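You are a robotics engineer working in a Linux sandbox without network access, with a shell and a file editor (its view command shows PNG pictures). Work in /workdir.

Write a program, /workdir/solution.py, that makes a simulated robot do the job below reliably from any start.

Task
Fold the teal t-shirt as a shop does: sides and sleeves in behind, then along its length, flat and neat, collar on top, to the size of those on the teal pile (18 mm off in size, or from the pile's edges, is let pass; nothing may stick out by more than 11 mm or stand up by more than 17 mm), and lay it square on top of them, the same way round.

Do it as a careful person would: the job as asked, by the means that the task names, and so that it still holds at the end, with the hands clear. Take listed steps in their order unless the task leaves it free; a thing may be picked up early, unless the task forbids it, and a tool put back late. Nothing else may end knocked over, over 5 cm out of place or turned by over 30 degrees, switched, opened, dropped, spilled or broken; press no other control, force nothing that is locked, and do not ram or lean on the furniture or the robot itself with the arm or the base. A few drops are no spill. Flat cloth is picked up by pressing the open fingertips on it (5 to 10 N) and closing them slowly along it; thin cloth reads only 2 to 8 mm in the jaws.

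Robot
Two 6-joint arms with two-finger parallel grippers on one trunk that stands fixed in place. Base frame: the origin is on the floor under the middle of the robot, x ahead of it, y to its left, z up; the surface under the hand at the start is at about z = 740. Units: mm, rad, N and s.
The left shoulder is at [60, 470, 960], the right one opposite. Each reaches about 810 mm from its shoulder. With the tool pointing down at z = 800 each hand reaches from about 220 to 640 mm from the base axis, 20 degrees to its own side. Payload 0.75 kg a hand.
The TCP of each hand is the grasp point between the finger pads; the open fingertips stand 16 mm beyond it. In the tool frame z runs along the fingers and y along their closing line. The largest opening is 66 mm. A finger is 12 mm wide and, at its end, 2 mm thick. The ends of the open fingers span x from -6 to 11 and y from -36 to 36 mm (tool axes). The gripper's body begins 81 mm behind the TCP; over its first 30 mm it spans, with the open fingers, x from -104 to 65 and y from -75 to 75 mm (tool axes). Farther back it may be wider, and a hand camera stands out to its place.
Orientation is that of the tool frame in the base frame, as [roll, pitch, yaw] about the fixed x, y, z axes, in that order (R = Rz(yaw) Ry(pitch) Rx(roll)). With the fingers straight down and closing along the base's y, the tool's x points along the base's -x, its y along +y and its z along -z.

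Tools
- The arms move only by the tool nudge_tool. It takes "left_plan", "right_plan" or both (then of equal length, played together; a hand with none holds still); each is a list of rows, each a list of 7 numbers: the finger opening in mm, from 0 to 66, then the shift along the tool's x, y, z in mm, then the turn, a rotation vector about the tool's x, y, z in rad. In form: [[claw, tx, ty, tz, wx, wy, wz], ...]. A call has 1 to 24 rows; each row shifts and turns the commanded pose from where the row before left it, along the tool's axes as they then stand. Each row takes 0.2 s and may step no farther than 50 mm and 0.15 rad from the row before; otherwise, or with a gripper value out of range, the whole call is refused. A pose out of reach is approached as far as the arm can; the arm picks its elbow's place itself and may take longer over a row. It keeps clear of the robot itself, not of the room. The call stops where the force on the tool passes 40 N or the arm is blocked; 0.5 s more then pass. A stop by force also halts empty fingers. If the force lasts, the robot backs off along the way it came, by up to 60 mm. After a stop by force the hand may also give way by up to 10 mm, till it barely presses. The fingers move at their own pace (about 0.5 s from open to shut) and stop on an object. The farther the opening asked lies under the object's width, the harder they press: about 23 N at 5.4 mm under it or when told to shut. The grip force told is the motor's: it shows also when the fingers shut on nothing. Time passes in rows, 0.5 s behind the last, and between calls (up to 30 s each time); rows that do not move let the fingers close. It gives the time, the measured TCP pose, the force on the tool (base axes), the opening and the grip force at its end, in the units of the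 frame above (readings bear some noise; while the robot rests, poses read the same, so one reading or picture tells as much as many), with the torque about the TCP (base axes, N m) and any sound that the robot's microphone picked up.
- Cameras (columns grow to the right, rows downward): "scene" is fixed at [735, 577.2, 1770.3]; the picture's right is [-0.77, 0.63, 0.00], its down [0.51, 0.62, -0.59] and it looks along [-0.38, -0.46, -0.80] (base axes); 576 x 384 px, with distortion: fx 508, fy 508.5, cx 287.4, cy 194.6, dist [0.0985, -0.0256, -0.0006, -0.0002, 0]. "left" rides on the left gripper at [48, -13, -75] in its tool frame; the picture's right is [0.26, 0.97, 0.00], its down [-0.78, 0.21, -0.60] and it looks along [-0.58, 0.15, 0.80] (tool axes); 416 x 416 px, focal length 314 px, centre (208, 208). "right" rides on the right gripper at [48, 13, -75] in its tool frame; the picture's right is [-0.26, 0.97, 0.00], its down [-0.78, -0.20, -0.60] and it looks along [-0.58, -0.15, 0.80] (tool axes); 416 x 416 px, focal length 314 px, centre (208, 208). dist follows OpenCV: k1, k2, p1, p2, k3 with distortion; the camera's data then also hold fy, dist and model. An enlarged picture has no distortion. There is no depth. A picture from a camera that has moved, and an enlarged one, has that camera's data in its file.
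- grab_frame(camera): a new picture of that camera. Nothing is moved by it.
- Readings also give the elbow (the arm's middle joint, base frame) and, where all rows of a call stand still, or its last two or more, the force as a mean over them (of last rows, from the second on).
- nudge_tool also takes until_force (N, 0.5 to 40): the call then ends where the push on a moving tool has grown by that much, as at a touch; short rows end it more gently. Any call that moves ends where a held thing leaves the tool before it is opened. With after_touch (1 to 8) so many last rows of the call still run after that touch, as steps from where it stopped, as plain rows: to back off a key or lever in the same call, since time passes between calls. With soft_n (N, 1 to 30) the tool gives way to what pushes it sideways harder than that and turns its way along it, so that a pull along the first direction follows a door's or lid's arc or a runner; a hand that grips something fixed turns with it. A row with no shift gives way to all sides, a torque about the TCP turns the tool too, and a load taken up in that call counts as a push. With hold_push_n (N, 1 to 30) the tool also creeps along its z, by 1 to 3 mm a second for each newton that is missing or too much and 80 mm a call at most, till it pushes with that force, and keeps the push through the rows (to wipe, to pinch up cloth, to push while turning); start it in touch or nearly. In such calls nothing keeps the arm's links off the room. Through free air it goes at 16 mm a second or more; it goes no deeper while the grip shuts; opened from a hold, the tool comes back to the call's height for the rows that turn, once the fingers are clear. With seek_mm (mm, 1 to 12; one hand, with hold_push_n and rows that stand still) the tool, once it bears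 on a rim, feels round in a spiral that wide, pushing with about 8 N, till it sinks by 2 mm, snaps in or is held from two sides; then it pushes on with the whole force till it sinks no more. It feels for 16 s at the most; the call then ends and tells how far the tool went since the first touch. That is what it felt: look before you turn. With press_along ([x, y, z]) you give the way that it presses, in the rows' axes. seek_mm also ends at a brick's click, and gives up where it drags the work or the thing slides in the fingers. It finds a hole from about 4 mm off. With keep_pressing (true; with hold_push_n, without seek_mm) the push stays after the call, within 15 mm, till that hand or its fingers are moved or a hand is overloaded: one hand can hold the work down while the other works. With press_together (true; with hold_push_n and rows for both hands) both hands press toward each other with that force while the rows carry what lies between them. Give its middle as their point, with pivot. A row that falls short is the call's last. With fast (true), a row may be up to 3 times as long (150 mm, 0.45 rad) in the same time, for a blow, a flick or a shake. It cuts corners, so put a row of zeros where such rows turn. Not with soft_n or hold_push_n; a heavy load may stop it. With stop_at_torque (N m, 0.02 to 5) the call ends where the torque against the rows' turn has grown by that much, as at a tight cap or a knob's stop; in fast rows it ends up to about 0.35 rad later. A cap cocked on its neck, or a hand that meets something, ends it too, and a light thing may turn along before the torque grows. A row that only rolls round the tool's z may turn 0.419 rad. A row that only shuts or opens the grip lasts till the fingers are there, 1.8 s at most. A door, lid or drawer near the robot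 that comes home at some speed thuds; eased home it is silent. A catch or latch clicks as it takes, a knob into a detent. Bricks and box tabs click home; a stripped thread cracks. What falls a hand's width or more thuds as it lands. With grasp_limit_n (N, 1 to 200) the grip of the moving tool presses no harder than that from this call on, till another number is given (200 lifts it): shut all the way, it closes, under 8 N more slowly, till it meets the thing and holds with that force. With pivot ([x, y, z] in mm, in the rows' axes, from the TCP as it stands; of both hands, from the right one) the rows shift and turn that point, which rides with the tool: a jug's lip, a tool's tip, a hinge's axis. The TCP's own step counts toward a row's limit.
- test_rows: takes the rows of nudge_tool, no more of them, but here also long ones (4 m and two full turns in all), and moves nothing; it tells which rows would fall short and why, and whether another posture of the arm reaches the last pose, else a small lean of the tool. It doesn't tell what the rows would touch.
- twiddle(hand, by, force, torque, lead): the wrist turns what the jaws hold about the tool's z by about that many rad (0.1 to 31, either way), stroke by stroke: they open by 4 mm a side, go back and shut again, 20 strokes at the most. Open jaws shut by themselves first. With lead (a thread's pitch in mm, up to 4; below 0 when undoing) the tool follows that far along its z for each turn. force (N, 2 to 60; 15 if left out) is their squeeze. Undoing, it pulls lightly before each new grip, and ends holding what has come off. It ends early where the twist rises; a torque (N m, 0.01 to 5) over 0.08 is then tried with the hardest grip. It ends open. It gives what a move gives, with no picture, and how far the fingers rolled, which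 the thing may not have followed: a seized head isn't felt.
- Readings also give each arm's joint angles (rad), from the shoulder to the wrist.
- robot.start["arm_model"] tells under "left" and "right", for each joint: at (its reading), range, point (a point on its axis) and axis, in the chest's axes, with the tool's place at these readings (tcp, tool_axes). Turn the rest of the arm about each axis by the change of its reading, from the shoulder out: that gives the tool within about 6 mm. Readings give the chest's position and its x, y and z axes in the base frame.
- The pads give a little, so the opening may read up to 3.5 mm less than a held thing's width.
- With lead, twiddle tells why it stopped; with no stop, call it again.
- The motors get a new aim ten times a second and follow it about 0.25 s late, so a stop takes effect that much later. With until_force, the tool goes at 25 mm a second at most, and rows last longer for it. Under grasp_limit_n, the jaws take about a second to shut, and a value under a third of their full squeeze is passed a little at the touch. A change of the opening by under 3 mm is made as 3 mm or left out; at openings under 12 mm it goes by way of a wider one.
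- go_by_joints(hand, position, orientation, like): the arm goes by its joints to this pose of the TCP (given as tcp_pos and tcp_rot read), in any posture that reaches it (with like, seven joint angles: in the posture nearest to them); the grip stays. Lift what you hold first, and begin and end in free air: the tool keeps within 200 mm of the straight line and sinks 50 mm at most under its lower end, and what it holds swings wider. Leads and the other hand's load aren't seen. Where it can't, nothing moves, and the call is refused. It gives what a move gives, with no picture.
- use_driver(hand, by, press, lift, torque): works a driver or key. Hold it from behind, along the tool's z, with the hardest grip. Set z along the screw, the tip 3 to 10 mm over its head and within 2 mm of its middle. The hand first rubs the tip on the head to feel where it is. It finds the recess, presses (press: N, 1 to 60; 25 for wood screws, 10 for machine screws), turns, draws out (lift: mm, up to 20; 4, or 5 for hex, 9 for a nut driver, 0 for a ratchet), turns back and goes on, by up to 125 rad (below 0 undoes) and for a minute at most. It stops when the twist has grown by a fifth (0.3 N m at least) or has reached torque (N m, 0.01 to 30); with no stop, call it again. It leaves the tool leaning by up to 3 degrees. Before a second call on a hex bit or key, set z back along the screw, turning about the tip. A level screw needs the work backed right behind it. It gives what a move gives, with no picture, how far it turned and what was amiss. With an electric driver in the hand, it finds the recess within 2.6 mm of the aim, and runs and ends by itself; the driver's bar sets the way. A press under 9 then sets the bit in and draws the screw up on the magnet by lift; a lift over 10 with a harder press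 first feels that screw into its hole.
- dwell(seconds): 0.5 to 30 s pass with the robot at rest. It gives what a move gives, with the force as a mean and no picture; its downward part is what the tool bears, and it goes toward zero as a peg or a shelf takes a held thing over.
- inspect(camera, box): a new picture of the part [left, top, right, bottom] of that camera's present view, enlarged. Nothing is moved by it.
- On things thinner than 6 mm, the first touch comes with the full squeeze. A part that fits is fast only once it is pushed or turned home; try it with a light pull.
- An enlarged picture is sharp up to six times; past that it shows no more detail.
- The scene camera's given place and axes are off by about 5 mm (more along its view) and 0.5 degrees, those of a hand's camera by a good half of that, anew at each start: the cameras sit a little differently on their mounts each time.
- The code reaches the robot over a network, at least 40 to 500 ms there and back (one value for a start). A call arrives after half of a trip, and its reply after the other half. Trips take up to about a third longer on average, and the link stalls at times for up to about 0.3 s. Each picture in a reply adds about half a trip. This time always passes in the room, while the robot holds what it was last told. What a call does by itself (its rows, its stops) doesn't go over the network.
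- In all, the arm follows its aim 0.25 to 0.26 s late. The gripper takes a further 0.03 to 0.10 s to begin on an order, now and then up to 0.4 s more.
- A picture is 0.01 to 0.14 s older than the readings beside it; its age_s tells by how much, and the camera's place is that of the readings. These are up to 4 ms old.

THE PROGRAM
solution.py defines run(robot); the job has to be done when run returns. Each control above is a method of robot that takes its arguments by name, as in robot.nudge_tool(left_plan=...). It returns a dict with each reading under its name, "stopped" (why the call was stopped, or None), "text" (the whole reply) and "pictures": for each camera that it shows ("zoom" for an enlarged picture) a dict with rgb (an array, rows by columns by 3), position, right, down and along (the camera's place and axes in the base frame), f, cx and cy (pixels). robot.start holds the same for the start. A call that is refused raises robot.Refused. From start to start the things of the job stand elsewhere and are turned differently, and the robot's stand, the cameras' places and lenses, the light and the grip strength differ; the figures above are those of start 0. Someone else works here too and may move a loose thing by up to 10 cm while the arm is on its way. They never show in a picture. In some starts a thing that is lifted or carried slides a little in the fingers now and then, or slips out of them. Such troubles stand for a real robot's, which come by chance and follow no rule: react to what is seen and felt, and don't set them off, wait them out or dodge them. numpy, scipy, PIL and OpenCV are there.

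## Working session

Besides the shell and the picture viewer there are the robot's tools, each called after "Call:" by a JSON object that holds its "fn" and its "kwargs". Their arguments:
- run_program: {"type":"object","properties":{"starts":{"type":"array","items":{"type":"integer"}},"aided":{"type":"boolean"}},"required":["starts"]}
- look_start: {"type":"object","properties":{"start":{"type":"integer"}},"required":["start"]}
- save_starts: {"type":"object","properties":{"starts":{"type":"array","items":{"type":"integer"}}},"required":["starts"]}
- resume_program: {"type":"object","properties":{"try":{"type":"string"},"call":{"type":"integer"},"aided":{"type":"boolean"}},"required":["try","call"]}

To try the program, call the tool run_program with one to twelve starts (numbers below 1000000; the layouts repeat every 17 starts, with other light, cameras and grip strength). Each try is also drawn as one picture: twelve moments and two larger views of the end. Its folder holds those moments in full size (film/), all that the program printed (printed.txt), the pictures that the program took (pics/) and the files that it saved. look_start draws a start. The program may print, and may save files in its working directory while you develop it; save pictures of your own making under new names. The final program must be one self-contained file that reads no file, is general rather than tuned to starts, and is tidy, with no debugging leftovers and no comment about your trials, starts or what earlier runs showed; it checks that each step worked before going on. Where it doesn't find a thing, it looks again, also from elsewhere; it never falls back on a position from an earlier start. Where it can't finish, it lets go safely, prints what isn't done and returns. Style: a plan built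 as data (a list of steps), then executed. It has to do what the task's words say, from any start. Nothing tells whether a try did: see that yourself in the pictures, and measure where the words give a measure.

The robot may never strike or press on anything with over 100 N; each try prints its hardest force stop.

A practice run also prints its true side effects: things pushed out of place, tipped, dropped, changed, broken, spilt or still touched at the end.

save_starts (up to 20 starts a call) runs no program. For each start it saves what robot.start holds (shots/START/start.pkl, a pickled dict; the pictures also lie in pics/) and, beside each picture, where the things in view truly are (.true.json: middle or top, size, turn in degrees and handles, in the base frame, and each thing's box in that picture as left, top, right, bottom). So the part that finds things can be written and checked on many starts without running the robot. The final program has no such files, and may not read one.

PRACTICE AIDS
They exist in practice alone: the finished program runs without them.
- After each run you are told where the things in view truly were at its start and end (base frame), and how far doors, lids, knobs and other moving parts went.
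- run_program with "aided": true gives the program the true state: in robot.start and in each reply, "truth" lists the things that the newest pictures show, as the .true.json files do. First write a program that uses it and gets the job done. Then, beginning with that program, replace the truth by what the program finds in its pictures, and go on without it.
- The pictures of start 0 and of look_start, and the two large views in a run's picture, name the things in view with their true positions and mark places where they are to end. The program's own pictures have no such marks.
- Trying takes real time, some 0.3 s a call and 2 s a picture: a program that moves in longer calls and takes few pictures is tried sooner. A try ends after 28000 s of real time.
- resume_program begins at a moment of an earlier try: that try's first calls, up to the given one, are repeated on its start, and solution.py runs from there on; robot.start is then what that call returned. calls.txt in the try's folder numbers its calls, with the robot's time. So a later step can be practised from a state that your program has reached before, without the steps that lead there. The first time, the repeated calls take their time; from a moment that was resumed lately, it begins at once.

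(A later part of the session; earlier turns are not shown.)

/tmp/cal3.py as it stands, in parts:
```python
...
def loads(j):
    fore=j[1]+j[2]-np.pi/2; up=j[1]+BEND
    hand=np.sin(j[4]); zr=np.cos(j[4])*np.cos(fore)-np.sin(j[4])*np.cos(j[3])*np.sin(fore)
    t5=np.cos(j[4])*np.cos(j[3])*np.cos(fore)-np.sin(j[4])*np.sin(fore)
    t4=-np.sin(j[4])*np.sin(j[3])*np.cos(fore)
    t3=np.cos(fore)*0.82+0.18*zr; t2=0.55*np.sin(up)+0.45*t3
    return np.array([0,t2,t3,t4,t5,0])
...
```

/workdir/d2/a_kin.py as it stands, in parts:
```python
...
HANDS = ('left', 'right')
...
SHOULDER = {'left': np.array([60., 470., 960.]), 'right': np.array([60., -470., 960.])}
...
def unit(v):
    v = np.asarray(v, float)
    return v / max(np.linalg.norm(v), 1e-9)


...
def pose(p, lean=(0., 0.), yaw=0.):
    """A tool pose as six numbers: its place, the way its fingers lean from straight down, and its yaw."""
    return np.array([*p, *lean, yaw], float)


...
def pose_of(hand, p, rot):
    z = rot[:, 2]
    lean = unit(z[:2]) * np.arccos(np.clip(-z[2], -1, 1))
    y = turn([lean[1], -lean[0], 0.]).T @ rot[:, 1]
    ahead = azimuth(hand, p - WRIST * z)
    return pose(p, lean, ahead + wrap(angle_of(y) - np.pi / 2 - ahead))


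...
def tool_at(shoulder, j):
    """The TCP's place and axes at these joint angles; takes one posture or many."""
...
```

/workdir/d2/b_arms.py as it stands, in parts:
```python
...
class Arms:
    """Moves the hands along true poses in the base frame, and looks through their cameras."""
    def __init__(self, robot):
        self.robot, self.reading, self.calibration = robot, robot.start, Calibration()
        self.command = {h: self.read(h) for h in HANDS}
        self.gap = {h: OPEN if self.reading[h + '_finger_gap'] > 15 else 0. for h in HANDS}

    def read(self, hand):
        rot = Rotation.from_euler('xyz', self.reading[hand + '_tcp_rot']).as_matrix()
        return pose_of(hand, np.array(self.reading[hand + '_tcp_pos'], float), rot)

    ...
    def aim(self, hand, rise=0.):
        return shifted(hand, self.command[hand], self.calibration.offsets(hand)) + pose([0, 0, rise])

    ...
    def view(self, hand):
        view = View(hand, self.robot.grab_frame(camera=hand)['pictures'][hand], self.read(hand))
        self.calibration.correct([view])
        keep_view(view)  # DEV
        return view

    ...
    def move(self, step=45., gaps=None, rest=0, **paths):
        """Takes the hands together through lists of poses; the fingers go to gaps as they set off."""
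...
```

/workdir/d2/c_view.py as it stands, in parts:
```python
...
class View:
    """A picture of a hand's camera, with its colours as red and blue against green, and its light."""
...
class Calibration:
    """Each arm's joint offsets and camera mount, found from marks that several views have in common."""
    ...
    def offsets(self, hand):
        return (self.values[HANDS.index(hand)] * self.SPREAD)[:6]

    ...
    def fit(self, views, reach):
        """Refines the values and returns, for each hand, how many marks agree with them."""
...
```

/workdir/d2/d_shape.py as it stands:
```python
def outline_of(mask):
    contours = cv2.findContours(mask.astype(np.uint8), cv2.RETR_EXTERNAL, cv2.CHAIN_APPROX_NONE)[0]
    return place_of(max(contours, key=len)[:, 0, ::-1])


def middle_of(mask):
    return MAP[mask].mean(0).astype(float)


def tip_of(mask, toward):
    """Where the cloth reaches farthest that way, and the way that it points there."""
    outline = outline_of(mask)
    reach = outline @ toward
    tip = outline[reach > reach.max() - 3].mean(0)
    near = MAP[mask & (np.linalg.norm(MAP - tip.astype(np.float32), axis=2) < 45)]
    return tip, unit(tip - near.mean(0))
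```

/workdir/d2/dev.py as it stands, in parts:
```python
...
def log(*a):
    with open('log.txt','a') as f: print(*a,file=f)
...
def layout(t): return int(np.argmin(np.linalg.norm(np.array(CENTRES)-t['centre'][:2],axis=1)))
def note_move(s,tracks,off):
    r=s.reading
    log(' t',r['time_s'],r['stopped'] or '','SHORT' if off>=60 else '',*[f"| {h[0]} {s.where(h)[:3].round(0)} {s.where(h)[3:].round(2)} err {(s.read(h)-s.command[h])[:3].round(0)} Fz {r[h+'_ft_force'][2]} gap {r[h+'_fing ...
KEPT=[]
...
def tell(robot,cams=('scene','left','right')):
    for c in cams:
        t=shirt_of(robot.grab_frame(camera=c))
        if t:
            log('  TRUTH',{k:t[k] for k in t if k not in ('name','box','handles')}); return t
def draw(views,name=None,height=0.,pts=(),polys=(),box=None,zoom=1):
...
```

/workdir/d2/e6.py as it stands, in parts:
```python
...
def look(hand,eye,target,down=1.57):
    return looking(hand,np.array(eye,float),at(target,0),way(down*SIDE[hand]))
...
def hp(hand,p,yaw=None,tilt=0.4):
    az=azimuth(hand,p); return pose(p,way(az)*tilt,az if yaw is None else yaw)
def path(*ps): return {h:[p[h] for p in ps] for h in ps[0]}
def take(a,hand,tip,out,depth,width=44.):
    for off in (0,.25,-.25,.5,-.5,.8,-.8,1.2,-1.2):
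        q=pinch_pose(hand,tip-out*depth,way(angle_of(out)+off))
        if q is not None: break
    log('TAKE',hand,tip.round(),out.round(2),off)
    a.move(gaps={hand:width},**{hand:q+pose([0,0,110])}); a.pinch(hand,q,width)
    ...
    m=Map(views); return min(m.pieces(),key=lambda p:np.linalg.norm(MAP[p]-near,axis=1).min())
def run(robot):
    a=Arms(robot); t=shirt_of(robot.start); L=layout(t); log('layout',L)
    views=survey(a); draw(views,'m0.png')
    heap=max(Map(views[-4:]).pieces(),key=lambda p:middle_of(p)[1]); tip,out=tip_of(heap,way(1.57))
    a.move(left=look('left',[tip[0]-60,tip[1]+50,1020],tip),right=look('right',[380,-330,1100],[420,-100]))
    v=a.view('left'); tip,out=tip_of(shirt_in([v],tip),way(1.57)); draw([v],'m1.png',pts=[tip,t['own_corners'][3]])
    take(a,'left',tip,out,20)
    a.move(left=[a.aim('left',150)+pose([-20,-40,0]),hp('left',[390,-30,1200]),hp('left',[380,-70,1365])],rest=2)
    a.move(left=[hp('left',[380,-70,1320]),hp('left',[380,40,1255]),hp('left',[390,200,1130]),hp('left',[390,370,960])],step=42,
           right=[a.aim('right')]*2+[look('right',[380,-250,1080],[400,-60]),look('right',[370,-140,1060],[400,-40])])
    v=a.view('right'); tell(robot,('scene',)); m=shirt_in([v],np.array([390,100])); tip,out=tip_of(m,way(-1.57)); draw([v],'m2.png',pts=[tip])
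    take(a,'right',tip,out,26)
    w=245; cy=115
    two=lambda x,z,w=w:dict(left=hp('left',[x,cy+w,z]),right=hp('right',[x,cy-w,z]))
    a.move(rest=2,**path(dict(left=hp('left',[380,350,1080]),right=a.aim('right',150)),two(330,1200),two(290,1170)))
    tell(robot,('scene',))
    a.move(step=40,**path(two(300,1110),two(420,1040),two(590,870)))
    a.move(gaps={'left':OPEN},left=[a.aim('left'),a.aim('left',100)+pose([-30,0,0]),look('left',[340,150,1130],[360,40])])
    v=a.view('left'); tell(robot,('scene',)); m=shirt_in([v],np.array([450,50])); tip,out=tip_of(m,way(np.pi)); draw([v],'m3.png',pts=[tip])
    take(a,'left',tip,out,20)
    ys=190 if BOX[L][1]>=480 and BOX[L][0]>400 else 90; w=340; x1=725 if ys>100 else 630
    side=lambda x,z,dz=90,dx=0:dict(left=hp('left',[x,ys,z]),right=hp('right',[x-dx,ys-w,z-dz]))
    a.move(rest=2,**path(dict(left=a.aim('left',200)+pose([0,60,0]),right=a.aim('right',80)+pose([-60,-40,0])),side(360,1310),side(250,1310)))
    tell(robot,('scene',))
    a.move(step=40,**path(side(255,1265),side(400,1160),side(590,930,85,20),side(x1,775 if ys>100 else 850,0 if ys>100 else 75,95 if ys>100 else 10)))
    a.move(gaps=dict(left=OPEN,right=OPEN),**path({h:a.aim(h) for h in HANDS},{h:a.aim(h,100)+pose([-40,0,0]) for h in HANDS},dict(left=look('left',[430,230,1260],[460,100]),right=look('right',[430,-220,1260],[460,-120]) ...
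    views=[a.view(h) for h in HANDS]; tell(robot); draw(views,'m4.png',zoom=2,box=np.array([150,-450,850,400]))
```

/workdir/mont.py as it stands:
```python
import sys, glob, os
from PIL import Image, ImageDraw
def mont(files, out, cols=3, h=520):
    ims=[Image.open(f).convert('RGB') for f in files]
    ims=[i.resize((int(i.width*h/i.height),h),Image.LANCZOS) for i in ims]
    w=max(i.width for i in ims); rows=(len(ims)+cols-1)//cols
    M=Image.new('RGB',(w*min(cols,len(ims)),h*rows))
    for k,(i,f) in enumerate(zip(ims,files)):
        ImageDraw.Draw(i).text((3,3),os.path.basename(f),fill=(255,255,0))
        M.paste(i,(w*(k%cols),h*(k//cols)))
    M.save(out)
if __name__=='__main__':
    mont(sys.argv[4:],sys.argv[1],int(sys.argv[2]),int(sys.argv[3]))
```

View /workdir/start0/pics/000_scene.png

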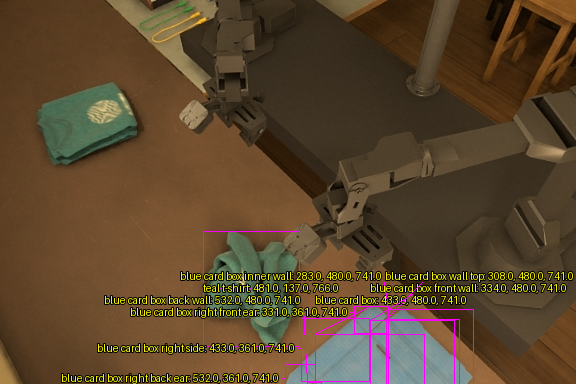

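View /workdir/runs/009_start0/film.png

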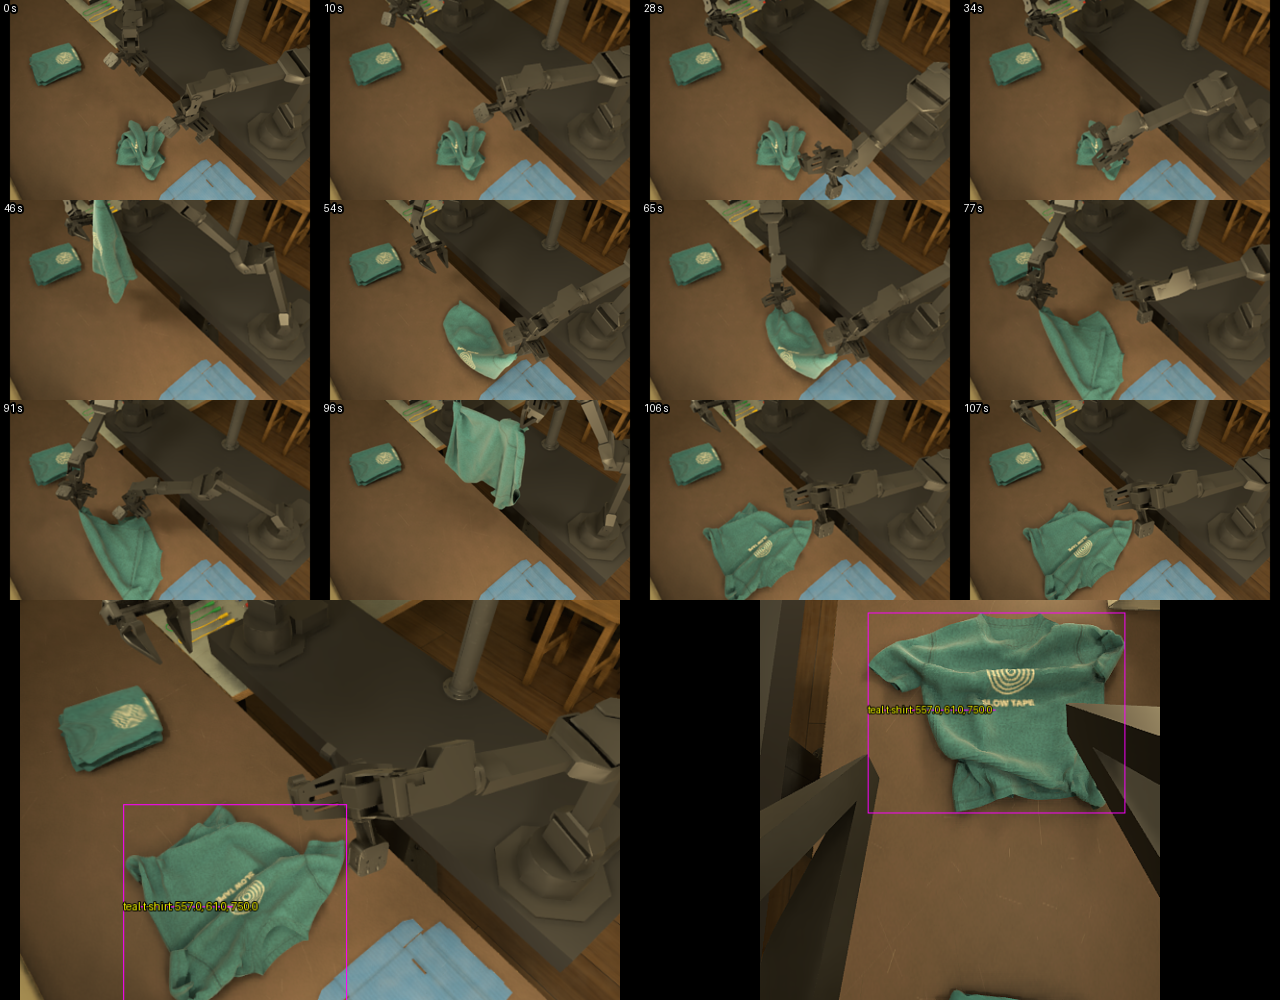

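```bash
cd /workdir; cat mock.py /tmp/m/t.py; grep -n "TAKE\|^ t" runs/009_start13/log.txt | tail -12 | cut -c1-220; tail -12 runs/009_start13/calls.txt; head -3 runs/009_start13/calls.txt; cat runs/009_start0/printed.txt; grep TRUTH runs/009_start0/log.txt | tail -1
```

```text
"""kinematic dry run: checks row limits and reach"""
import sys, pickle, numpy as np, importlib, os
from scipy.spatial.transform import Rotation as Rot
np.set_printoptions(suppress=True,precision=2,linewidth=200)
class Mock:
    class Refused(Exception): pass
    def __init__(s,start,sol,truths):
        s.start=pickle.load(open(f'/workdir/shots/{start}/start.pkl','rb')); s.sol=sol; s.truths=truths; s.t=0
        import json,glob
        tr=[]
        for f in glob.glob(f'/workdir/shots/{start}/pics/*.true.json'):
            j=json.load(open(f)); tr+= j if isinstance(j,list) else j.get('things',[])
        s.start['truth']=tr
        s.p={h:(np.array(s.start[h+'_tcp_pos'],float),Rot.from_euler('xyz',s.start[h+'_tcp_rot']).as_matrix()) for h in ('left','right')}; s.g={'left':66,'right':66}; s.j={}
    def reading(s):
        r={'time_s':round(s.t,1),'stopped':None,'text':'','pictures':{}}
        for h,(p,R) in s.p.items():
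            r[h+'_tcp_pos']=list(p); r[h+'_tcp_rot']=list(Rot.from_matrix(R).as_euler('xyz')); r[h+'_ft_force']=[0,0,0]; r[h+'_finger_gap']=max(2.7,s.g[h])
        return r
    def nudge_tool(s,left_plan=None,right_plan=None,**kw):
        for h,pl in (('left',left_plan),('right',right_plan)):
            if pl is None: continue
            assert 1<=len(pl)<=24; n=len(pl)
            for r in pl:
                assert np.linalg.norm(r[1:4])<=50 and np.linalg.norm(r[4:])<=0.15 and 0<=r[0]<=66,r
                p,R=s.p[h]; s.p[h]=(p+R@r[1:4],R@Rot.from_rotvec(r[4:]).as_matrix()); s.g[h]=r[0]
                q=s.sol.pose_of(h,*s.p[h]); j=s.sol.joints(h,q)
                if j is None or j[2]<0.3 or j[1]>1.2217 or abs(j[5])>3.05 or j[4]>2.19 or abs(j[3])>3.05: print('  UNREACH t',round(s.t,1),h,q.round(2),None if j is None else j.round(2))
                elif h in s.j and np.abs(j-s.j[h]).max()>0.5: print('  JUMP t',round(s.t,1),h,q.round(2),s.j[h].round(2),j.round(2))
                if j is not None: s.j[h]=j
        s.t+=0.2*n+0.7; r=s.reading()
        if 'hold_push_n' in kw:
            h='left' if left_plan else 'right'; s.p[h]=(s.p[h][0]-[0,0,10],s.p[h][1])
        return r
    def grab_frame(s,camera):
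        if camera=='scene': return {'truth':[dict(name='teal t-shirt',centre=[0,0,0])],'pictures':{}}
        p,R=s.p[camera]; c,A=s.sol.CAMERA[camera]; u,_,v=np.linalg.svd(A); C=R@u@v
        return {'pictures':{camera:dict(rgb=np.zeros((416,416,3),'u1')+100,position=p+R@c,right=C[:,0],down=C[:,1],along=C[:,2],f=314.5,cx=208,cy=208)}}
import sys; sys.path.insert(0,'/workdir')
import solution as S, mock, os, numpy as np
for st in (0,4):
    if os.path.exists('log.txt'): os.remove('log.txt')
    tips=[((534,273),(0.2,1)),((534,273),(0.2,1)),((370,-50),(-.3,-1)),((290,10),(-1,-.2))]
    S.tip_of=lambda m,t:(lambda x:(np.array(x[0],float),S.unit(x[1])))(tips.pop(0))
    S.Map.pieces=lambda s:[np.ones(S.MAP_SHAPE,bool)]
    m=mock.Mock(st,S,None); print(st); S.run(m); print(m.t)
42: t 58.1   | r [376. -34. 778.] [0.   0.   1.37] err [4. 2. 6.] Fz 0.0 gap 44.0
43: t 61.8   | r [372. -32. 757.] [0.01 0.01 1.39] err [4. 6. 5.] Fz 9.5 gap 2.6
45: t 65.6   | l [ 291.  363. 1170.] [ 0.36 -0.18 -0.44] err [1. 3. 0.] Fz 1.2 gap 3.1 | r [ 292. -128. 1166.] [0.22 0.32 0.98] err [ 2.  2. -4.] Fz 1.6 gap 2.3
47: t 68.9   | l [584. 355. 869.] [ 0.38 -0.1  -0.22] err [-5. -5. -1.] Fz 0.0 gap 3.1 | r [ 585. -127.  870.] [0.32 0.22 0.58] err [-5.  3. -0.] Fz 0.1 gap 2.3
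48: t 73.9   | l [ 348.  124. 1041.] [ 0.03 -0.91  1.28] err [ 4.  3. -4.] Fz -0.5 gap 65.6
51:TAKE left [365.  13.] [-0.96 -0.27] 0
52: t 77.0   | l [386.  22. 866.] [-0.   -0.    0.29] err [1. 4. 0.] Fz 0.8 gap 43.6
53: t 78.4   | l [390.  19. 777.] [ 0.   -0.01  0.28] err [5. 0. 5.] Fz 1.1 gap 43.6
54: t 86.0   | l [386.  15. 759.] [ 0.01 -0.01  0.27] err [ 7. -3.  5.] Fz 8.2 gap 4.2
56: t 91.4   | l [ 251.   88. 1304.] [ 0.29 -0.56 -1.11] err [ 1. -1. -6.] Fz 0.5 gap 4.0 | r [ 253. -250. 1219.] [0.27 0.31 0.86] err [ 3. -0. -1.] Fz 1.7 gap 2.3
58: t 95.7   | l [627.  88. 845.] [ 0.4  -0.27 -0.59] err [-3. -2. -5.] Fz 0.2 gap 3.8 | r [ 615. -243.  774.] [0.36 0.16 0.38] err [-5.  7. -1.] Fz 0.9 gap 2.2
59: t 101.0   | l [ 439.  203. 1168.] [ 0.02 -0.88  1.27] err [ 4. -0. -6.] Fz 1.4 gap 66.0 | r [ 436. -197. 1161.] [ 0.02  0.83 -1.29] err [  1.   1. -11.] Fz -1.2 gap 65.8
40 73.9 s grab_frame
41 74.0 s grab_frame
42 77.0 s nudge_tool
43 78.4 s nudge_tool
44 86.0 s nudge_tool
45 91.4 s nudge_tool
46 91.4 s grab_frame
47 95.7 s nudge_tool
48 101.0 s nudge_tool
49 101.1 s grab_frame
50 101.2 s grab_frame
51 101.3 s grab_frame
1 5.0 s nudge_tool
2 5.1 s grab_frame
3 5.2 s grab_frame
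  TRUTH {'centre': [557.0, 61.0, 750.0], 'corners': [[311.0, 146.0, 750.0], [451.0, -146.0, 746.0], [697.0, -131.0, 768.0], [745.0, 209.0, 755.0]], 'top_z': 786.0, 'own_corners': [[451.0, -146.0, 746.0], [700.0, -109.0, 744.0], [731.0, 184.0, 766.0], [306.0, 119.0, 741.0]], 'lies_open': 0.66, 'neck': [557.0, 236.0, 742.0]}
```

```bash
cd /workdir; python3 - <<'E'
import re
p='d2/dev.py'; s=open(p).read()
s=s.replace("""def note_move(s,tracks,off):
    r=s.reading
""","""MEM={}; RESUME=[]
def restore(a):
    r=a.robot.start
    if r['time_s']<1: return False
    st=min(RESUME,key=lambda e:np.abs(np.array(e['pos'])-[r[h+'_tcp_pos'] for h in HANDS]).sum()+abs(e['t']-r['time_s']))
    log('RESTORE',st['t'],r['time_s'],st['pos'],[r[h+'_tcp_pos'] for h in HANDS])
    a.calibration.values=np.array(st['cal']); MEM.update(st['mem'])
    if st.get('cmd'): a.command={h:np.array(v) for h,v in st['cmd'].items()}; a.gap=dict(st['gap'])
    return True
def note_move(s,tracks,off):
    r=s.reading
    with open('states.pkl','ab') as f: pickle.dump(dict(t=r['time_s'],pos=[list(r[h+'_tcp_pos']) for h in HANDS],cal=s.calibration.values.tolist(),cmd={h:v.tolist() for h,v in s.command.items()},gap=dict(s.gap),mem=MEM),f)
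""")
s=s.replace("Fz {r[h+'_ft_force'][2]} gap","F {r[h+'_ft_force']} gap")
open(p,'w').write(s)
p='d2/e6.py'; s=open(p).read()
open('d2/f_help.py','w').write(s[:s.index('def run(robot)')])
E
cat > r.py <<'E'
"""r.py RUNDIR:CALL ... -> d2/z_resume.py ; with one arg and no call lists moves"""
import sys,pickle,base64,zlib
def load(f):
    out=[]
    with open(f,'rb') as h:
        while True:
            try: out.append(pickle.load(h))
            except EOFError: return out
if __name__=='__main__':
    res=[]
    for a in sys.argv[1:]:
        d,c=a.split(':'); t=[float(l.split()[1]) for l in open(f'runs/{d}/calls.txt') if l.split()[0]==c][0]
        st=[s for s in load(f'runs/{d}/states.pkl') if s['t']<=t+0.05][-1]; print(d,c,t,st['t']); res.append(st)
    open('d2/z_resume.py','w').write("import base64,zlib\nRESUME+=pickle.loads(zlib.decompress(base64.b64decode(%r)))\n"%base64.b64encode(zlib.compress(pickle.dumps(res))))
E
cat > b.sh <<'E'
#!/bin/bash
cd /workdir; ./mk.sh d2/a_kin.py d2/c_view.py d2/b_arms.py d2/d_shape.py d2/dev.py d2/z_resume.py d2/f_help.py "$@"
E
cat > ld.py <<'E'
import sys,os,pickle,numpy as np,cv2
sys.path.insert(0,'/workdir')
import solution as S
from r import load
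np.set_printoptions(suppress=True,precision=2,linewidth=200)
S.log=lambda *a:None
def views(d):
    out=[]
    for k in load(f'/workdir/runs/{d}/views.pkl'):
        v=S.View.__new__(S.View)
        pic=dict(rgb=k['rgb'],position=k['eye'],right=k['rot'][:,0],down=k['rot'][:,1],along=k['rot'][:,2],f=k['focal'],cx=k['centre'][0]+.5,cy=k['centre'][1]+.5)
        q=S.pose_of(k['hand'],*S.tool_at(S.SHOULDER[k['hand']],k['joints']))
        v.__init__(k['hand'],pic,q); v.__dict__.update(k); out.append(v)
    return out
E
echo > d2/z_resume.py; echo "def run(robot): pass" > /tmp/e.py; ./b.sh /tmp/e.py
cd /tmp; python3 - <<'E'
import sys; sys.path.insert(0,'/workdir')
from ld import *
for st,t,pos in ((0,90.6,[[393,7,759],[583,-127,868]]),(13,86.0,[[386,15,759],[585,-127,870]])):
    V=views(f'009_start{st}')[:14]; c=S.Calibration()
    for r in (70,16): print(c.fit(V,r))
    print(np.degrees(c.offsets('left')))
    pickle.dump(dict(t=t,pos=pos,cal=c.values.tolist(),mem=dict(L=st)),open(f'/workdir/runs/009_start{st}/states.pkl','wb'))
E
cd /workdir; python3 r.py 009_start0:45 009_start13:44
cat > d2/e7.py <<'E'
def corners(robot):
    t=tell(robot,('scene','left','right')); return [np.array(c[:2]) for c in t['own_corners']]
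def overview(a,name,robot):
    a.move(**dict(left=look('left',[430,230,1260],[460,100]),right=look('right',[430,-220,1260],[460,-120])))
    views=[a.view(h) for h in HANDS]; c=corners(robot); draw(views,name,zoom=2,box=np.array([150,-450,850,450]),pts=c); return c
def release(a,hands=HANDS):
    a.move(gaps={h:40. for h in hands},**path({h:a.aim(h) for h in hands},{h:a.aim(h) for h in hands},{h:a.aim(h) for h in hands},{h:a.aim(h,100)+pose([-40,0,0]) for h in hands}))
def run(robot):
    a=Arms(robot); restore(a); L=MEM['L']
    ys=215; 
    side=lambda x,z,w,dz=90,dx=0:dict(left=hp('left',[x,ys,z]),right=hp('right',[x-dx,ys-w,z-dz]))
    a.move(rest=2,**path(dict(left=a.aim('left',200)+pose([0,60,0]),right=a.aim('right',80)+pose([-60,-40,0])),side(360,1310,340),side(270,1310,340)))
    for w in (360,380,395,410):
        a.move(rest=3,**side(270,1310,w)); tell(robot,('scene',))
    w=385 if L==0 else 400
    a.move(step=40,**path(side(265,1265,w),side(400,1160,w),side(590,930,w,85,20),side(690,810,w,40,70)))
    if L==0:
        release(a); c=overview(a,'m4.png',robot)
        take(a,'left',c[3],unit([-1,0.]),18); take(a,'right',c[0],unit([-1,-1.]),22)
        w=np.linalg.norm(c[3]-c[0]); log('dist',w); w=385
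        a.move(rest=2,**path(dict(left=a.aim('left',200),right=a.aim('right',150)),side(400,1310,w),side(270,1310,w)))
        a.move(step=40,**path(side(265,1265,w),side(400,1160,w),side(590,930,w,85,20),side(715,775,w,5,90)))
        release(a); c=overview(a,'m5.png',robot)
    else:
        release(a,['left']); a.move(left=look('left',[360,150,1230],[450,0])); v=a.view('left'); c=corners(robot); draw([v],'m4.png',zoom=2,box=np.array([150,-450,850,450]),pts=c)
        take(a,'left',c[0],unit([-1,-1.]),22)
        hem=lambda x,z,w=282:dict(left=hp('left',[x,w/2,z]),right=hp('right',[x,-w/2,z]))
        a.move(rest=2,**path(dict(left=a.aim('left',200)+pose([0,40,0]),right=a.aim('right',200)+pose([-30,0,0])),hem(480,1250),hem(560,1290),hem(670,1280)))
        tell(robot,('scene',))
        a.move(step=40,**path(hem(660,1230),hem(500,1080),hem(300,850),hem(215,770)))
        release(a); c=overview(a,'m5.png',robot)
E
./b.sh d2/e7.py
```

```text
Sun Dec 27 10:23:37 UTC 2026
{'left': 171, 'right': 154}
{'left': 330, 'right': 215}
[-2.1   0.45 -0.5   5.43  2.05  2.43]
{'left': 242, 'right': 135}
{'left': 356, 'right': 207}
[-0.65  0.14 -0.64  0.71 -0.76  3.36]
009_start0 45 90.6 90.6
009_start13 44 86.0 86.0
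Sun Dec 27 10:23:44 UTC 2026
```

Call:
{"fn": "resume_program", "kwargs": {"try": "009_start0", "call": 45, "aided": true}}

```text
start 0: the program ran to its end; ended at 155 s after 28 calls; force stops 0; side effects: none; picture: runs/010_start0/film.png
truly, at the start (base frame, mm): teal t-shirt middle [481.0, 137.0, 766.0], its own corners (two of the hem, then the upper outer ends) [[422.0, 136.0, 746.0], [464.0, 170.0, 742.0], [478.0, 102.0, 741.0], [534.0, 273.0, 747.0]], the middle of its top edge [533.0, 158.0, 742.0], 20% lying open; blue card box right side middle [433.0, 361.0, 741.0], turned to 0.0 degrees (shut 90.0, open 0.0); blue card box right front ear middle [331.0, 361.0, 741.0], turned to -0.0 degrees (shut 90.0, open 0.0); blue card box right back ear middle [532.0, 361.0, 741.0], turned to 0.0 degrees (shut 90.0, open 0.0); blue card box middle [433.0, 480.0, 741.0], turned -90.0 degrees; blue card box front wall middle [334.0, 480.0, 741.0], turned to -0.0 degrees (shut 90.0, open 0.0); blue card box wall top middle [308.0, 480.0, 741.0], turned to -0.0 degrees (shut 90.0, open 0.0); blue card box inner wall middle [283.0, 480.0, 741.0], turned to 0.0 degrees (shut 90.0, open 0.0); blue card box back wall middle [532.0, 480.0, 741.0], turned to -0.0 degrees (shut 90.0, open 0.0); blue card box right lid wing middle [629.0, 371.0, 741.0], turned to 0.0 degrees (shut 90.0, open 0.0); blue card box left side middle [433.0, 599.0, 741.0], turned to 0.0 degrees (shut 90.0, open 0.0); blue card box lid middle [626.0, 480.0, 741.0], turned to 0.0 degrees (shut 90.0, open 0.0); blue card box left front ear middle [331.0, 599.0, 741.0], turned to -0.0 degrees (shut 90.0, open 0.0); blue card box left back ear middle [532.0, 599.0, 741.0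], turned to 0.0 degrees (shut 90.0, open 0.0)
truly, at the end (base frame, mm): teal t-shirt middle [575.0, 76.0, 751.0], its own corners (two of the hem, then the upper outer ends) [[619.0, -106.0, 746.0], [431.0, -104.0, 744.0], [381.0, 131.0, 741.0], [701.0, 218.0, 756.0]], the middle of its top edge [539.0, 221.0, 742.0], 59% lying open
truly, parts that move: blue card box right side turns from 90 (shut) to 0 (open) degrees: 0 at the start, 0 to 0 on the way, 0 at the end; blue card box right front ear turns from 90 (shut) to 0 (open) degrees: -0 at the start, -0 to -0 on the way, -0 at the end; blue card box right back ear turns from 90 (shut) to 0 (open) degrees: 0 at the start, 0 to 0 on the way, 0 at the end; blue card box front wall turns from 90 (shut) to 0 (open) degrees: -0 at the start, -0 to -0 on the way, -0 at the end; blue card box wall top turns from 90 (shut) to 0 (open) degrees: -0 at the start, -0 to -0 on the way, 0 at the end; blue card box inner wall turns from 90 (shut) to 0 (open) degrees: 0 at the start, 0 to 0 on the way, 0 at the end; blue card box back wall turns from 90 (shut) to 0 (open) degrees: -0 at the start, -0 to -0 on the way, -0 at the end; blue card box right lid wing turns from 90 (shut) to 0 (open) degrees: 0 at the start, 0 to 0 on the way, 0 at the end
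```

Call:
{"fn": "resume_program", "kwargs": {"try": "009_start13", "call": 44, "aided": true}}

```text
start 13: the program crashed; ended at 107 s after 14 calls; force stops 0; side effects: merch tee is still touched; picture: runs/011_start13/film.png
truly, at the start (base frame, mm): teal t-shirt middle [475.0, 42.0, 766.0], its own corners (two of the hem, then the upper outer ends) [[434.0, -2.0, 746.0], [439.0, 52.0, 742.0], [497.0, 15.0, 741.0], [414.0, 174.0, 747.0]], the middle of its top edge [495.0, 93.0, 742.0], 20% lying open; blue card box right front ear middle [282.0, 311.0, 741.0], turned to -0.0 degrees (shut 90.0, open 0.0); blue card box right side middle [383.0, 311.0, 741.0], turned to 0.0 degrees (shut 90.0, open 0.0); blue card box right back ear middle [482.0, 311.0, 741.0], turned to 0.0 degrees (shut 90.0, open 0.0); blue card box front wall middle [284.0, 430.0, 741.0], turned to -0.0 degrees (shut 90.0, open 0.0); blue card box middle [383.0, 430.0, 741.0], turned -90.0 degrees; blue card box wall top middle [258.0, 430.0, 741.0], turned to -0.0 degrees (shut 90.0, open 0.0); blue card box inner wall middle [233.0, 430.0, 741.0], turned to 0.0 degrees (shut 90.0, open 0.0); blue card box right lid wing middle [579.0, 321.0, 741.0], turned to 0.0 degrees (shut 90.0, open 0.0); blue card box back wall middle [483.0, 430.0, 741.0], turned to -0.0 degrees (shut 90.0, open 0.0)
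truly, at the end (base frame, mm): teal t-shirt middle [541.0, 29.0, 752.0], its own corners (two of the hem, then the upper outer ends) [[482.0, -174.0, 756.0], [602.0, -174.0, 748.0], [763.0, 124.0, 749.0], [277.0, 78.0, 741.0]], the middle of its top edge [517.0, 207.0, 742.0], 60% lying open; folded teal t-shirt middle [466.0, -568.0, 750.0], turned -112.0 degrees; folded teal t-shirt middle [456.0, -570.0, 771.0], turned -110.0 degrees; blue card box right side middle [383.0, 311.0, 741.0], turned to -0.0 degrees (shut 90.0, open 0.0); blue card box right front ear middle [282.0, 311.0, 741.0], turned to -0.0 degrees (shut 90.0, open 0.0); blue card box right back ear middle [482.0, 311.0, 741.0], turned to 0.0 degrees (shut 90.0, open 0.0)
truly, parts that move: blue card box right front ear turns from 90 (shut) to 0 (open) degrees: -0 at the start, -0 to -0 on the way, -0 at the end; blue card box right side turns from 90 (shut) to 0 (open) degrees: 0 at the start, 0 to 0 on the way, -0 at the end; blue card box right back ear turns from 90 (shut) to 0 (open) degrees: 0 at the start, 0 to 0 on the way, 0 at the end; blue card box front wall turns from 90 (shut) to 0 (open) degrees: -0 at the start, -0 to -0 on the way, -0 at the end; blue card box wall top turns from 90 (shut) to 0 (open) degrees: -0 at the start, -0 to -0 on the way, 0 at the end; blue card box inner wall turns from 90 (shut) to 0 (open) degrees: 0 at the start, 0 to 0 on the way, 0 at the end; blue card box right lid wing turns from 90 (shut) to 0 (open) degrees: 0 at the start, 0 to 0 on the way, -0 at the end; blue card box back wall turns from 90 (shut) to 0 (open) degrees: -0 at the start, -0 to -0 on the way, -0 at the end
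Traceback (most recent call last):
  File "solution.py", line 545, in run
    take(a,'left',c[0],unit([-1,-1.]),22)
    ~~~~^^^^^^^^^^^^^^^^^^^^^^^^^^^^^^^^^
  File "solution.py", line 517, in take
    a.move(gaps={hand:width},**{hand:q+pose([0,0,110])}); a.pinch(hand,q,width)
                                     ~^~~~~~~~~~~~~~~~
TypeError: unsupported operand type(s) for +: 'NoneType' and 'float'
```

```bash
cd /workdir; ls -lt --time-style=full-iso runs | head -4
```

```text
total 128
drwxr-xr-x 4 agent agent 4096 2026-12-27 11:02:10.239061334 +0000 011_start13
drwxr-xr-x 4 agent agent 4096 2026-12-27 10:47:40.691100385 +0000 010_start0
drwxr-xr-x 4 agent agent 4096 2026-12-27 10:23:44.255164893 +0000 009_start13
```

```bash
cd /workdir; cut -c1-330 runs/010_start0/log.txt | sed 's/\[ */[/g; s/  */ /g' | grep -v "view" | sed "s/'centre.*'top_z/top/" | head -50; python3 mont.py /tmp/a.png 3 420 runs/010_start0/m4.png runs/010_start0/m5.png runs/011_start13/m4.png; ls runs/010_start0/pics
```

```text
RESTORE 90.6 90.6 [[393, 7, 759], [583, -127, 868]] [[399.7, 3.7, 761.9], [593.4, -122.5, 870.2]]
 t 95.2 | l [279. 209. 1304.] [0.24 -0.29 -0.88] err [9. -6. -6.] F [2.0, -3.2, 5.1] gap 3.1 | r [271. -126. 1218.] [0.21 0.33 1.02] err [1. -1. -3.] F [1.8, 3.0, 1.9] gap 2.1
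 t 96.6 | l [278. 208. 1304.] [0.23 -0.29 -0.88] err [9. -6. -6.] F [1.5, -2.9, 2.8] gap 3.1 | r [265. -144. 1218.] [0.22 0.33 1.01] err [-5. 1. -2.] F [1.2, 4.3, 3.4] gap 2.1
 TRUTH {top': 1299.0, 'own_corners': [[287.0, -139.0, 946.0], [258.0, -125.0, 1206.0], [275.0, 214.0, 1282.0], [303.0, 129.0, 804.0]], 'lies_open': 0.16, 'neck': [312.0, 253.0, 1055.0
 t 98.2 | l [277. 207. 1304.] [0.23 -0.29 -0.89] err [7. -7. -6.] F [1.5, -5.4, 2.7] gap 3.1 | r [266. -163. 1218.] [0.23 0.33 0.98] err [-4. 2. -2.] F [2.0, 5.4, 3.2] gap 2.1
 TRUTH {top': 1299.0, 'own_corners': [[293.0, -159.0, 951.0], [259.0, -143.0, 1206.0], [273.0, 213.0, 1282.0], [301.0, 97.0, 810.0]], 'lies_open': 0.15, 'neck': [300.0, 237.0, 1052.0]}
 t 99.8 | l [276. 206. 1304.] [0.23 -0.3 -0.89] err [6. -9. -6.] F [1.7, -6.1, 2.3] gap 3.4 | r [265. -176. 1219.] [0.24 0.33 0.96] err [-5. 4. -1.] F [0.9, 6.7, 3.3] gap 2.1
 TRUTH {top': 1299.0, 'own_corners': [[292.0, -167.0, 952.0], [258.0, -155.0, 1207.0], [272.0, 212.0, 1282.0], [292.0, 77.0, 813.0]], 'lies_open': 0.15, 'neck': [300.0, 223.0, 1051.0]
 t 101.3 | l [274. 204. 1304.] [0.23 -0.3 -0.9 ] err [5. -10. -6.] F [1.0, -8.0, 1.2] gap 3.4 | r [266. -188. 1221.] [0.24 0.34 0.93] err [-4. 7. 1.] F [1.0, 8.9, 3.7] gap 2.1
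 TRUTH {top': 1299.0, 'own_corners': [[292.0, -175.0, 956.0], [259.0, -167.0, 1209.0], [270.0, 210.0, 1282.0], [292.0, 61.0, 817.0]], 'lies_open': 0.15, 'neck': [294.0, 214.0, 1051.0
 t 105.9 | l [674. 199. 794.] [0.36 -0.16 -0.41] err [-16. -17. -16.] F [-7.1, -0.3, -0.2] gap 3.4 | r [615. -162. 776.] [0.34 0.2 0.51] err [-5. 8. 6.] F [-3.7, -0.4, 1.2] gap 2.1
 t 108.0 | l [649. 216. 887.] [0.37 -0.14 -0.39] err [-1. 1. -23.] F [5.7, -1.9, -0.8] gap 40.3 | r [583. -177. 861.] [0.34 0.18 0.48] err [4. -7. -9.] F [4.4, 1.5, -0.5] gap 40.0
 t 112.0 | l [440. 199. 1164.] [0.02 -0.86 1.28] err [6. -4. -11.] F [4.3, -1.5, 1.1] gap 40.3 | r [437. -200. 1163.] [0.03 0.82 -1.29] err [2. -2. -10.] F [-0.5, 0.8, -2.3] gap 40.0
 TRUTH {top': 788.0, 'own_corners': [[441.0, -160.0, 742.0], [624.0, -86.0, 787.0], [686.0, 209.0, 771.0], [314.0, 89.0, 741.0]], 'lies_open': 0.62, 'neck': [535.0, 231.0, 742.0]}
TAKE left [314. 89.] [-1. 0.] 0
 t 115.8 | l [328. 96. 859.] [-0.02 0.03 0.01] err [-5. 6. -7.] F [-1.6, 2.6, -0.6] gap 44.2
 t 117.3 | l [329. 92. 769.] [-0.01 0.01 -0. ] err [-3. 3. -3.] F [0.9, -1.0, 1.3] gap 44.2
 t 125.3 | l [332. 86. 759.] [0.01 -0.02 -0. ] err [-2. 0. -2.] F [0.6, -1.5, 8.3] gap 5.5
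 pinch miss [0.3 -3.31 3.35 0.01 -0.02 -0. ]
TAKE right [441. -160.] [-0.71 -0.71] 0
 t 129.5 | r [459. -150. 870.] [0. 0. 0.76] err [3. -6. 4.] F [-2.5, -2.2, -0.5] gap 44.2
 t 130.9 | r [464. -147. 777.] [0.01 0.01 0.77] err [8. -2. 6.] F [0.4, 0.2, 0.5] gap 44.2
 t 138.5 | r [456. -140. 760.] [0.01 0. 0.8 ] err [7. 2. 6.] F [-1.1, 1.3, 8.1] gap 2.6
 pinch miss [-0.23 4.31 3.56 0.01 0. 0.01]
dist 279.5174413162799
 t 143.3 | l [271. 205. 1312.] [0.22 -0.29 -0.89] err [2. -9. 2.] F [2.5, -6.0, 3.5] gap 5.7 | r [271. -169. 1220.] [0.23 0.33 0.96] err [1. 0. -0.] F [1.8, 6.0, 3.8] gap 2.3
 t 148.2 | l [700. 203. 769.] [0.49 -0.21 -0.4 ] err [-15. -13. -6.] F [-6.6, 0.0, 1.1] gap 5.7 | r [621. -161. 773.] [0.35 0.2 0.51] err [-4. 9. 3.] F [-3.6, -0.2, 0.8] gap 2.3
 t 150.2 | l [674. 222. 859.] [0.5 -0.19 -0.37] err [-1. 6. -16.] F [5.4, -1.6, -1.3] gap 39.8 | r [588. -173. 858.] [0.34 0.18 0.49] err [4. -4. -12.] F [4.7, 2.5, -0.2] gap 40.3
 t 154.2 | l [439. 201. 1169.] [0.01 -0.86 1.29] err [4. -3. -5.] F [2.2, -1.2, 0.4] gap 39.8 | r [436. -202. 1163.] [0.02 0.82 -1.29] err [1. -4. -10.] F [0.0, 0.0, -1.3] gap 40.3
 TRUTH {top': 801.0, 'own_corners': [[619.0, -106.0, 746.0], [431.0, -104.0, 744.0], [381.0, 131.0, 741.0], [701.0, 218.0, 756.0]], 'lies_open': 0.59, 'neck': [539.0, 221.0, 742.0]}
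064_scene.json
064_scene.png
066_scene.json
066_scene.png
068_scene.json
068_scene.png
070_scene.json
070_scene.png
075_left.json
075_left.png
076_right.json
076_right.png
077_scene.json
077_scene.png
091_left.json
091_left.png
092_right.json
092_right.png
093_scene.json
093_scene.png
```

View /tmp/a.png

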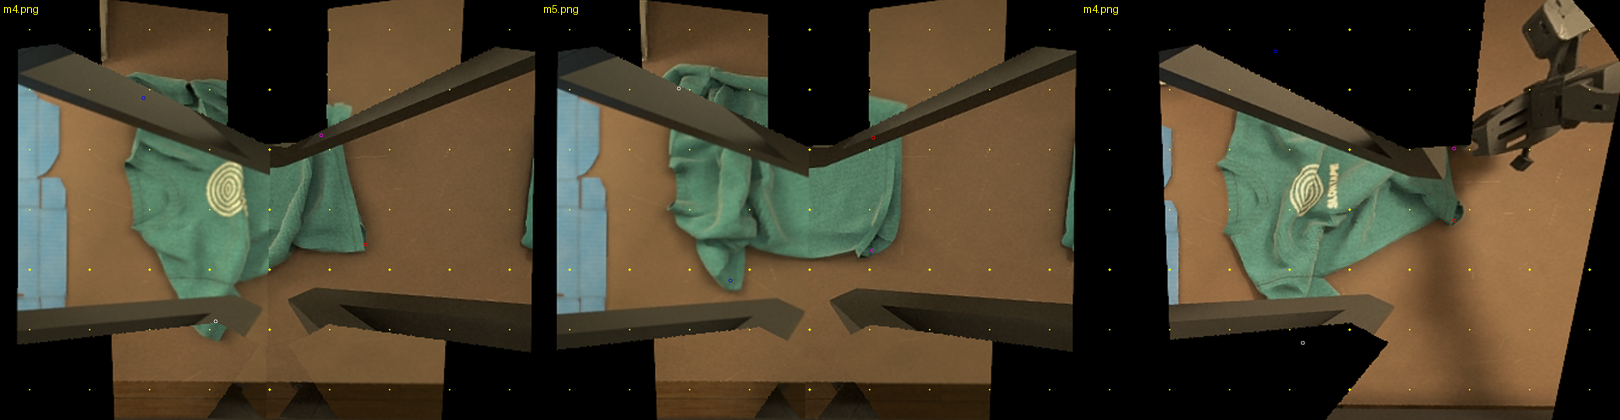

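```bash
cd /workdir; python3 - <<'E'
from PIL import Image
import glob
fs=['runs/010_start0/pics/064_scene.png','runs/010_start0/pics/070_scene.png']
ims=[Image.open(f).crop((130,0,400,270)).resize((540,540),Image.LANCZOS) for f in fs]
ims.append(Image.open('runs/010_start0/pics/077_scene.png').crop((130,130,384,384)).resize((540,540),Image.LANCZOS))
M=Image.new('RGB',(1620,540))
for k,i in enumerate(ims): M.paste(i,(540*k,0))
M.save('/tmp/a.png')
E
grep -h TRUTH runs/011_start13/log.txt | sed "s/'centre.*'top_z/top/"; grep "^ t" runs/011_start13/log.txt | sed 's/\[ */[/g; s/  */ /g' | head -6
```

```text
  TRUTH {top': 1298.0, 'own_corners': [[266.0, -82.0, 950.0], [250.0, -141.0, 1192.0], [264.0, 229.0, 1279.0], [296.0, 145.0, 796.0]], 'lies_open': 0.14, 'neck': [294.0, 272.0, 1048.0]}
  TRUTH {top': 1297.0, 'own_corners': [[261.0, -111.0, 956.0], [248.0, -161.0, 1193.0], [263.0, 228.0, 1279.0], [288.0, 110.0, 801.0]], 'lies_open': 0.15, 'neck': [289.0, 252.0, 1044.0]}
  TRUTH {top': 1297.0, 'own_corners': [[259.0, -133.0, 961.0], [248.0, -174.0, 1193.0], [262.0, 228.0, 1279.0], [278.0, 87.0, 805.0]], 'lies_open': 0.15, 'neck': [292.0, 236.0, 1041.0]}
  TRUTH {top': 1297.0, 'own_corners': [[256.0, -146.0, 962.0], [247.0, -187.0, 1194.0], [261.0, 226.0, 1280.0], [272.0, 66.0, 809.0]], 'lies_open': 0.15, 'neck': [294.0, 221.0, 1039.0]}
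  TRUTH {top': 782.0, 'own_corners': [[482.0, -174.0, 756.0], [602.0, -174.0, 748.0], [763.0, 124.0, 749.0], [277.0, 78.0, 741.0]], 'lies_open': 0.6, 'neck': [517.0, 207.0, 742.0]}
 t 90.6 | l [275. 210. 1302.] [0.24 -0.29 -0.89] err [5. -5. -8.] F [2.5, -2.0, 4.0] gap 4.0 | r [273. -123. 1215.] [0.22 0.33 1.01] err [3. 2. -5.] F [1.1, 2.9, 2.5] gap 2.2
 t 91.9 | l [275. 210. 1302.] [0.24 -0.29 -0.89] err [5. -5. -8.] F [2.2, -2.3, 3.4] gap 4.0 | r [269. -140. 1216.] [0.22 0.33 1. ] err [-1. 5. -4.] F [1.3, 2.9, 2.1] gap 2.2
 t 93.4 | l [274. 209. 1302.] [0.24 -0.3 -0.89] err [4. -5. -8.] F [1.8, -3.9, 2.6] gap 4.1 | r [267. -160. 1216.] [0.23 0.33 0.97] err [-3. 5. -4.] F [1.8, 5.7, 2.8] gap 2.2
 t 94.9 | l [273. 209. 1302.] [0.24 -0.3 -0.89] err [3. -6. -8.] F [2.6, -4.3, 1.6] gap 4.1 | r [267. -173. 1217.] [0.24 0.32 0.96] err [-3. 7. -3.] F [1.7, 5.2, 3.1] gap 2.3
 t 96.3 | l [272. 208. 1302.] [0.23 -0.3 -0.9 ] err [2. -7. -8.] F [1.4, -5.0, 0.4] gap 3.8 | r [266. -187. 1217.] [0.24 0.32 0.93] err [-4. 8. -3.] F [1.1, 5.1, 1.6] gap 2.3
 t 100.8 | l [676. 200. 795.] [0.37 -0.16 -0.42] err [-14. -15. -15.] F [-5.7, -0.1, 0.1] gap 3.8 | r [614. -175. 771.] [0.36 0.19 0.48] err [-6. 10. 1.] F [-3.8, 0.5, 1.2] gap 2.2
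```

View /tmp/a.png

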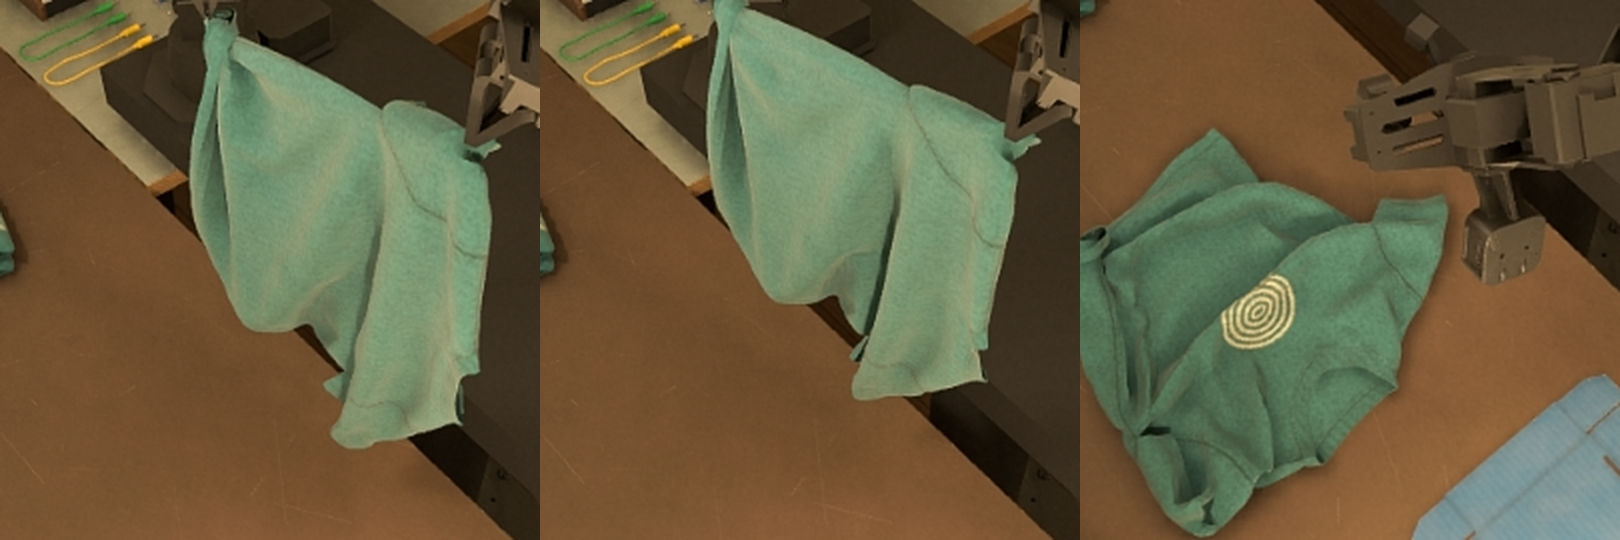

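```bash
cd /workdir; python3 - <<'E'
import glob,re,ast,numpy as np,json,itertools
P=[]
for f in glob.glob('runs/*/*.txt'):
    for l in open(f):
        m=re.search(r"'own_corners': (\[\[.*?\]\]).*?'neck': (\[.*?\])",l)
        if m: P.append((np.array(ast.literal_eval(m[1])+[ast.literal_eval(m[2])]),f))
print(len(P))
N=['hA','hB','sB','sA','neck']
for i,j in itertools.combinations(range(5),2):
    d=sorted([(round(np.linalg.norm(p[i]-p[j])),int(p[:,2].max()<800)) for p,f in P])[::-1]
    print(N[i],N[j],d[:8])
E
ls runs/009_start0/pics | head -50 | tr '\n' ' '
```

```text
64
hA hB [(315, 0), (305, 0), (299, 0), (284, 0), (275, 0), (274, 0), (262, 0), (259, 0)]
hA sB [(505, 0), (503, 0), (503, 0), (498, 0), (491, 0), (489, 0), (487, 0), (481, 0)]
hA sA [(412, 0), (405, 0), (396, 0), (393, 0), (391, 0), (390, 0), (388, 0), (388, 0)]
hA neck [(419, 0), (410, 0), (409, 0), (408, 0), (402, 1), (402, 0), (400, 0), (396, 1)]
hB sB [(422, 0), (411, 0), (399, 0), (384, 0), (380, 0), (375, 0), (366, 0), (364, 0)]
hB sA [(578, 0), (564, 0), (550, 0), (547, 0), (520, 0), (517, 0), (512, 0), (511, 0)]
hB neck [(465, 0), (451, 0), (441, 0), (440, 0), (440, 0), (439, 0), (439, 0), (425, 0)]
sB sA [(527, 0), (522, 0), (510, 0), (502, 0), (499, 0), (498, 0), (498, 0), (495, 0)]
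sB neck [(281, 0), (279, 0), (279, 0), (278, 0), (278, 0), (277, 0), (277, 0), (277, 0)]
sA neck [(282, 0), (281, 0), (281, 0), (280, 0), (280, 0), (280, 0), (279, 0), (279, 0)]
000_left.json 000_left.png 000_right.json 000_right.png 000_scene.json 000_scene.png 002_left.json 002_left.png 004_right.json 004_right.png 007_left.json 007_left.png 008_right.json 008_right.png 010_left.json 010_left.png 011_right.json 011_right.png 013_left.json 013_left.png 014_right.json 014_right.png 017_left.json 017_left.png 018_right.json 018_right.png 020_left.json 020_left.png 021_right.json 021_right.png 023_left.json 023_left.png 024_right.json 024_right.png 027_left.json 027_left.png 040_right.json 040_right.png 041_scene.json 041_scene.png 048_scene.json 048_scene.png 052_left.json 052_left.png 053_scene.json 053_scene.png 059_scene.json 059_scene.png 064_left.json 064_left.png 
```

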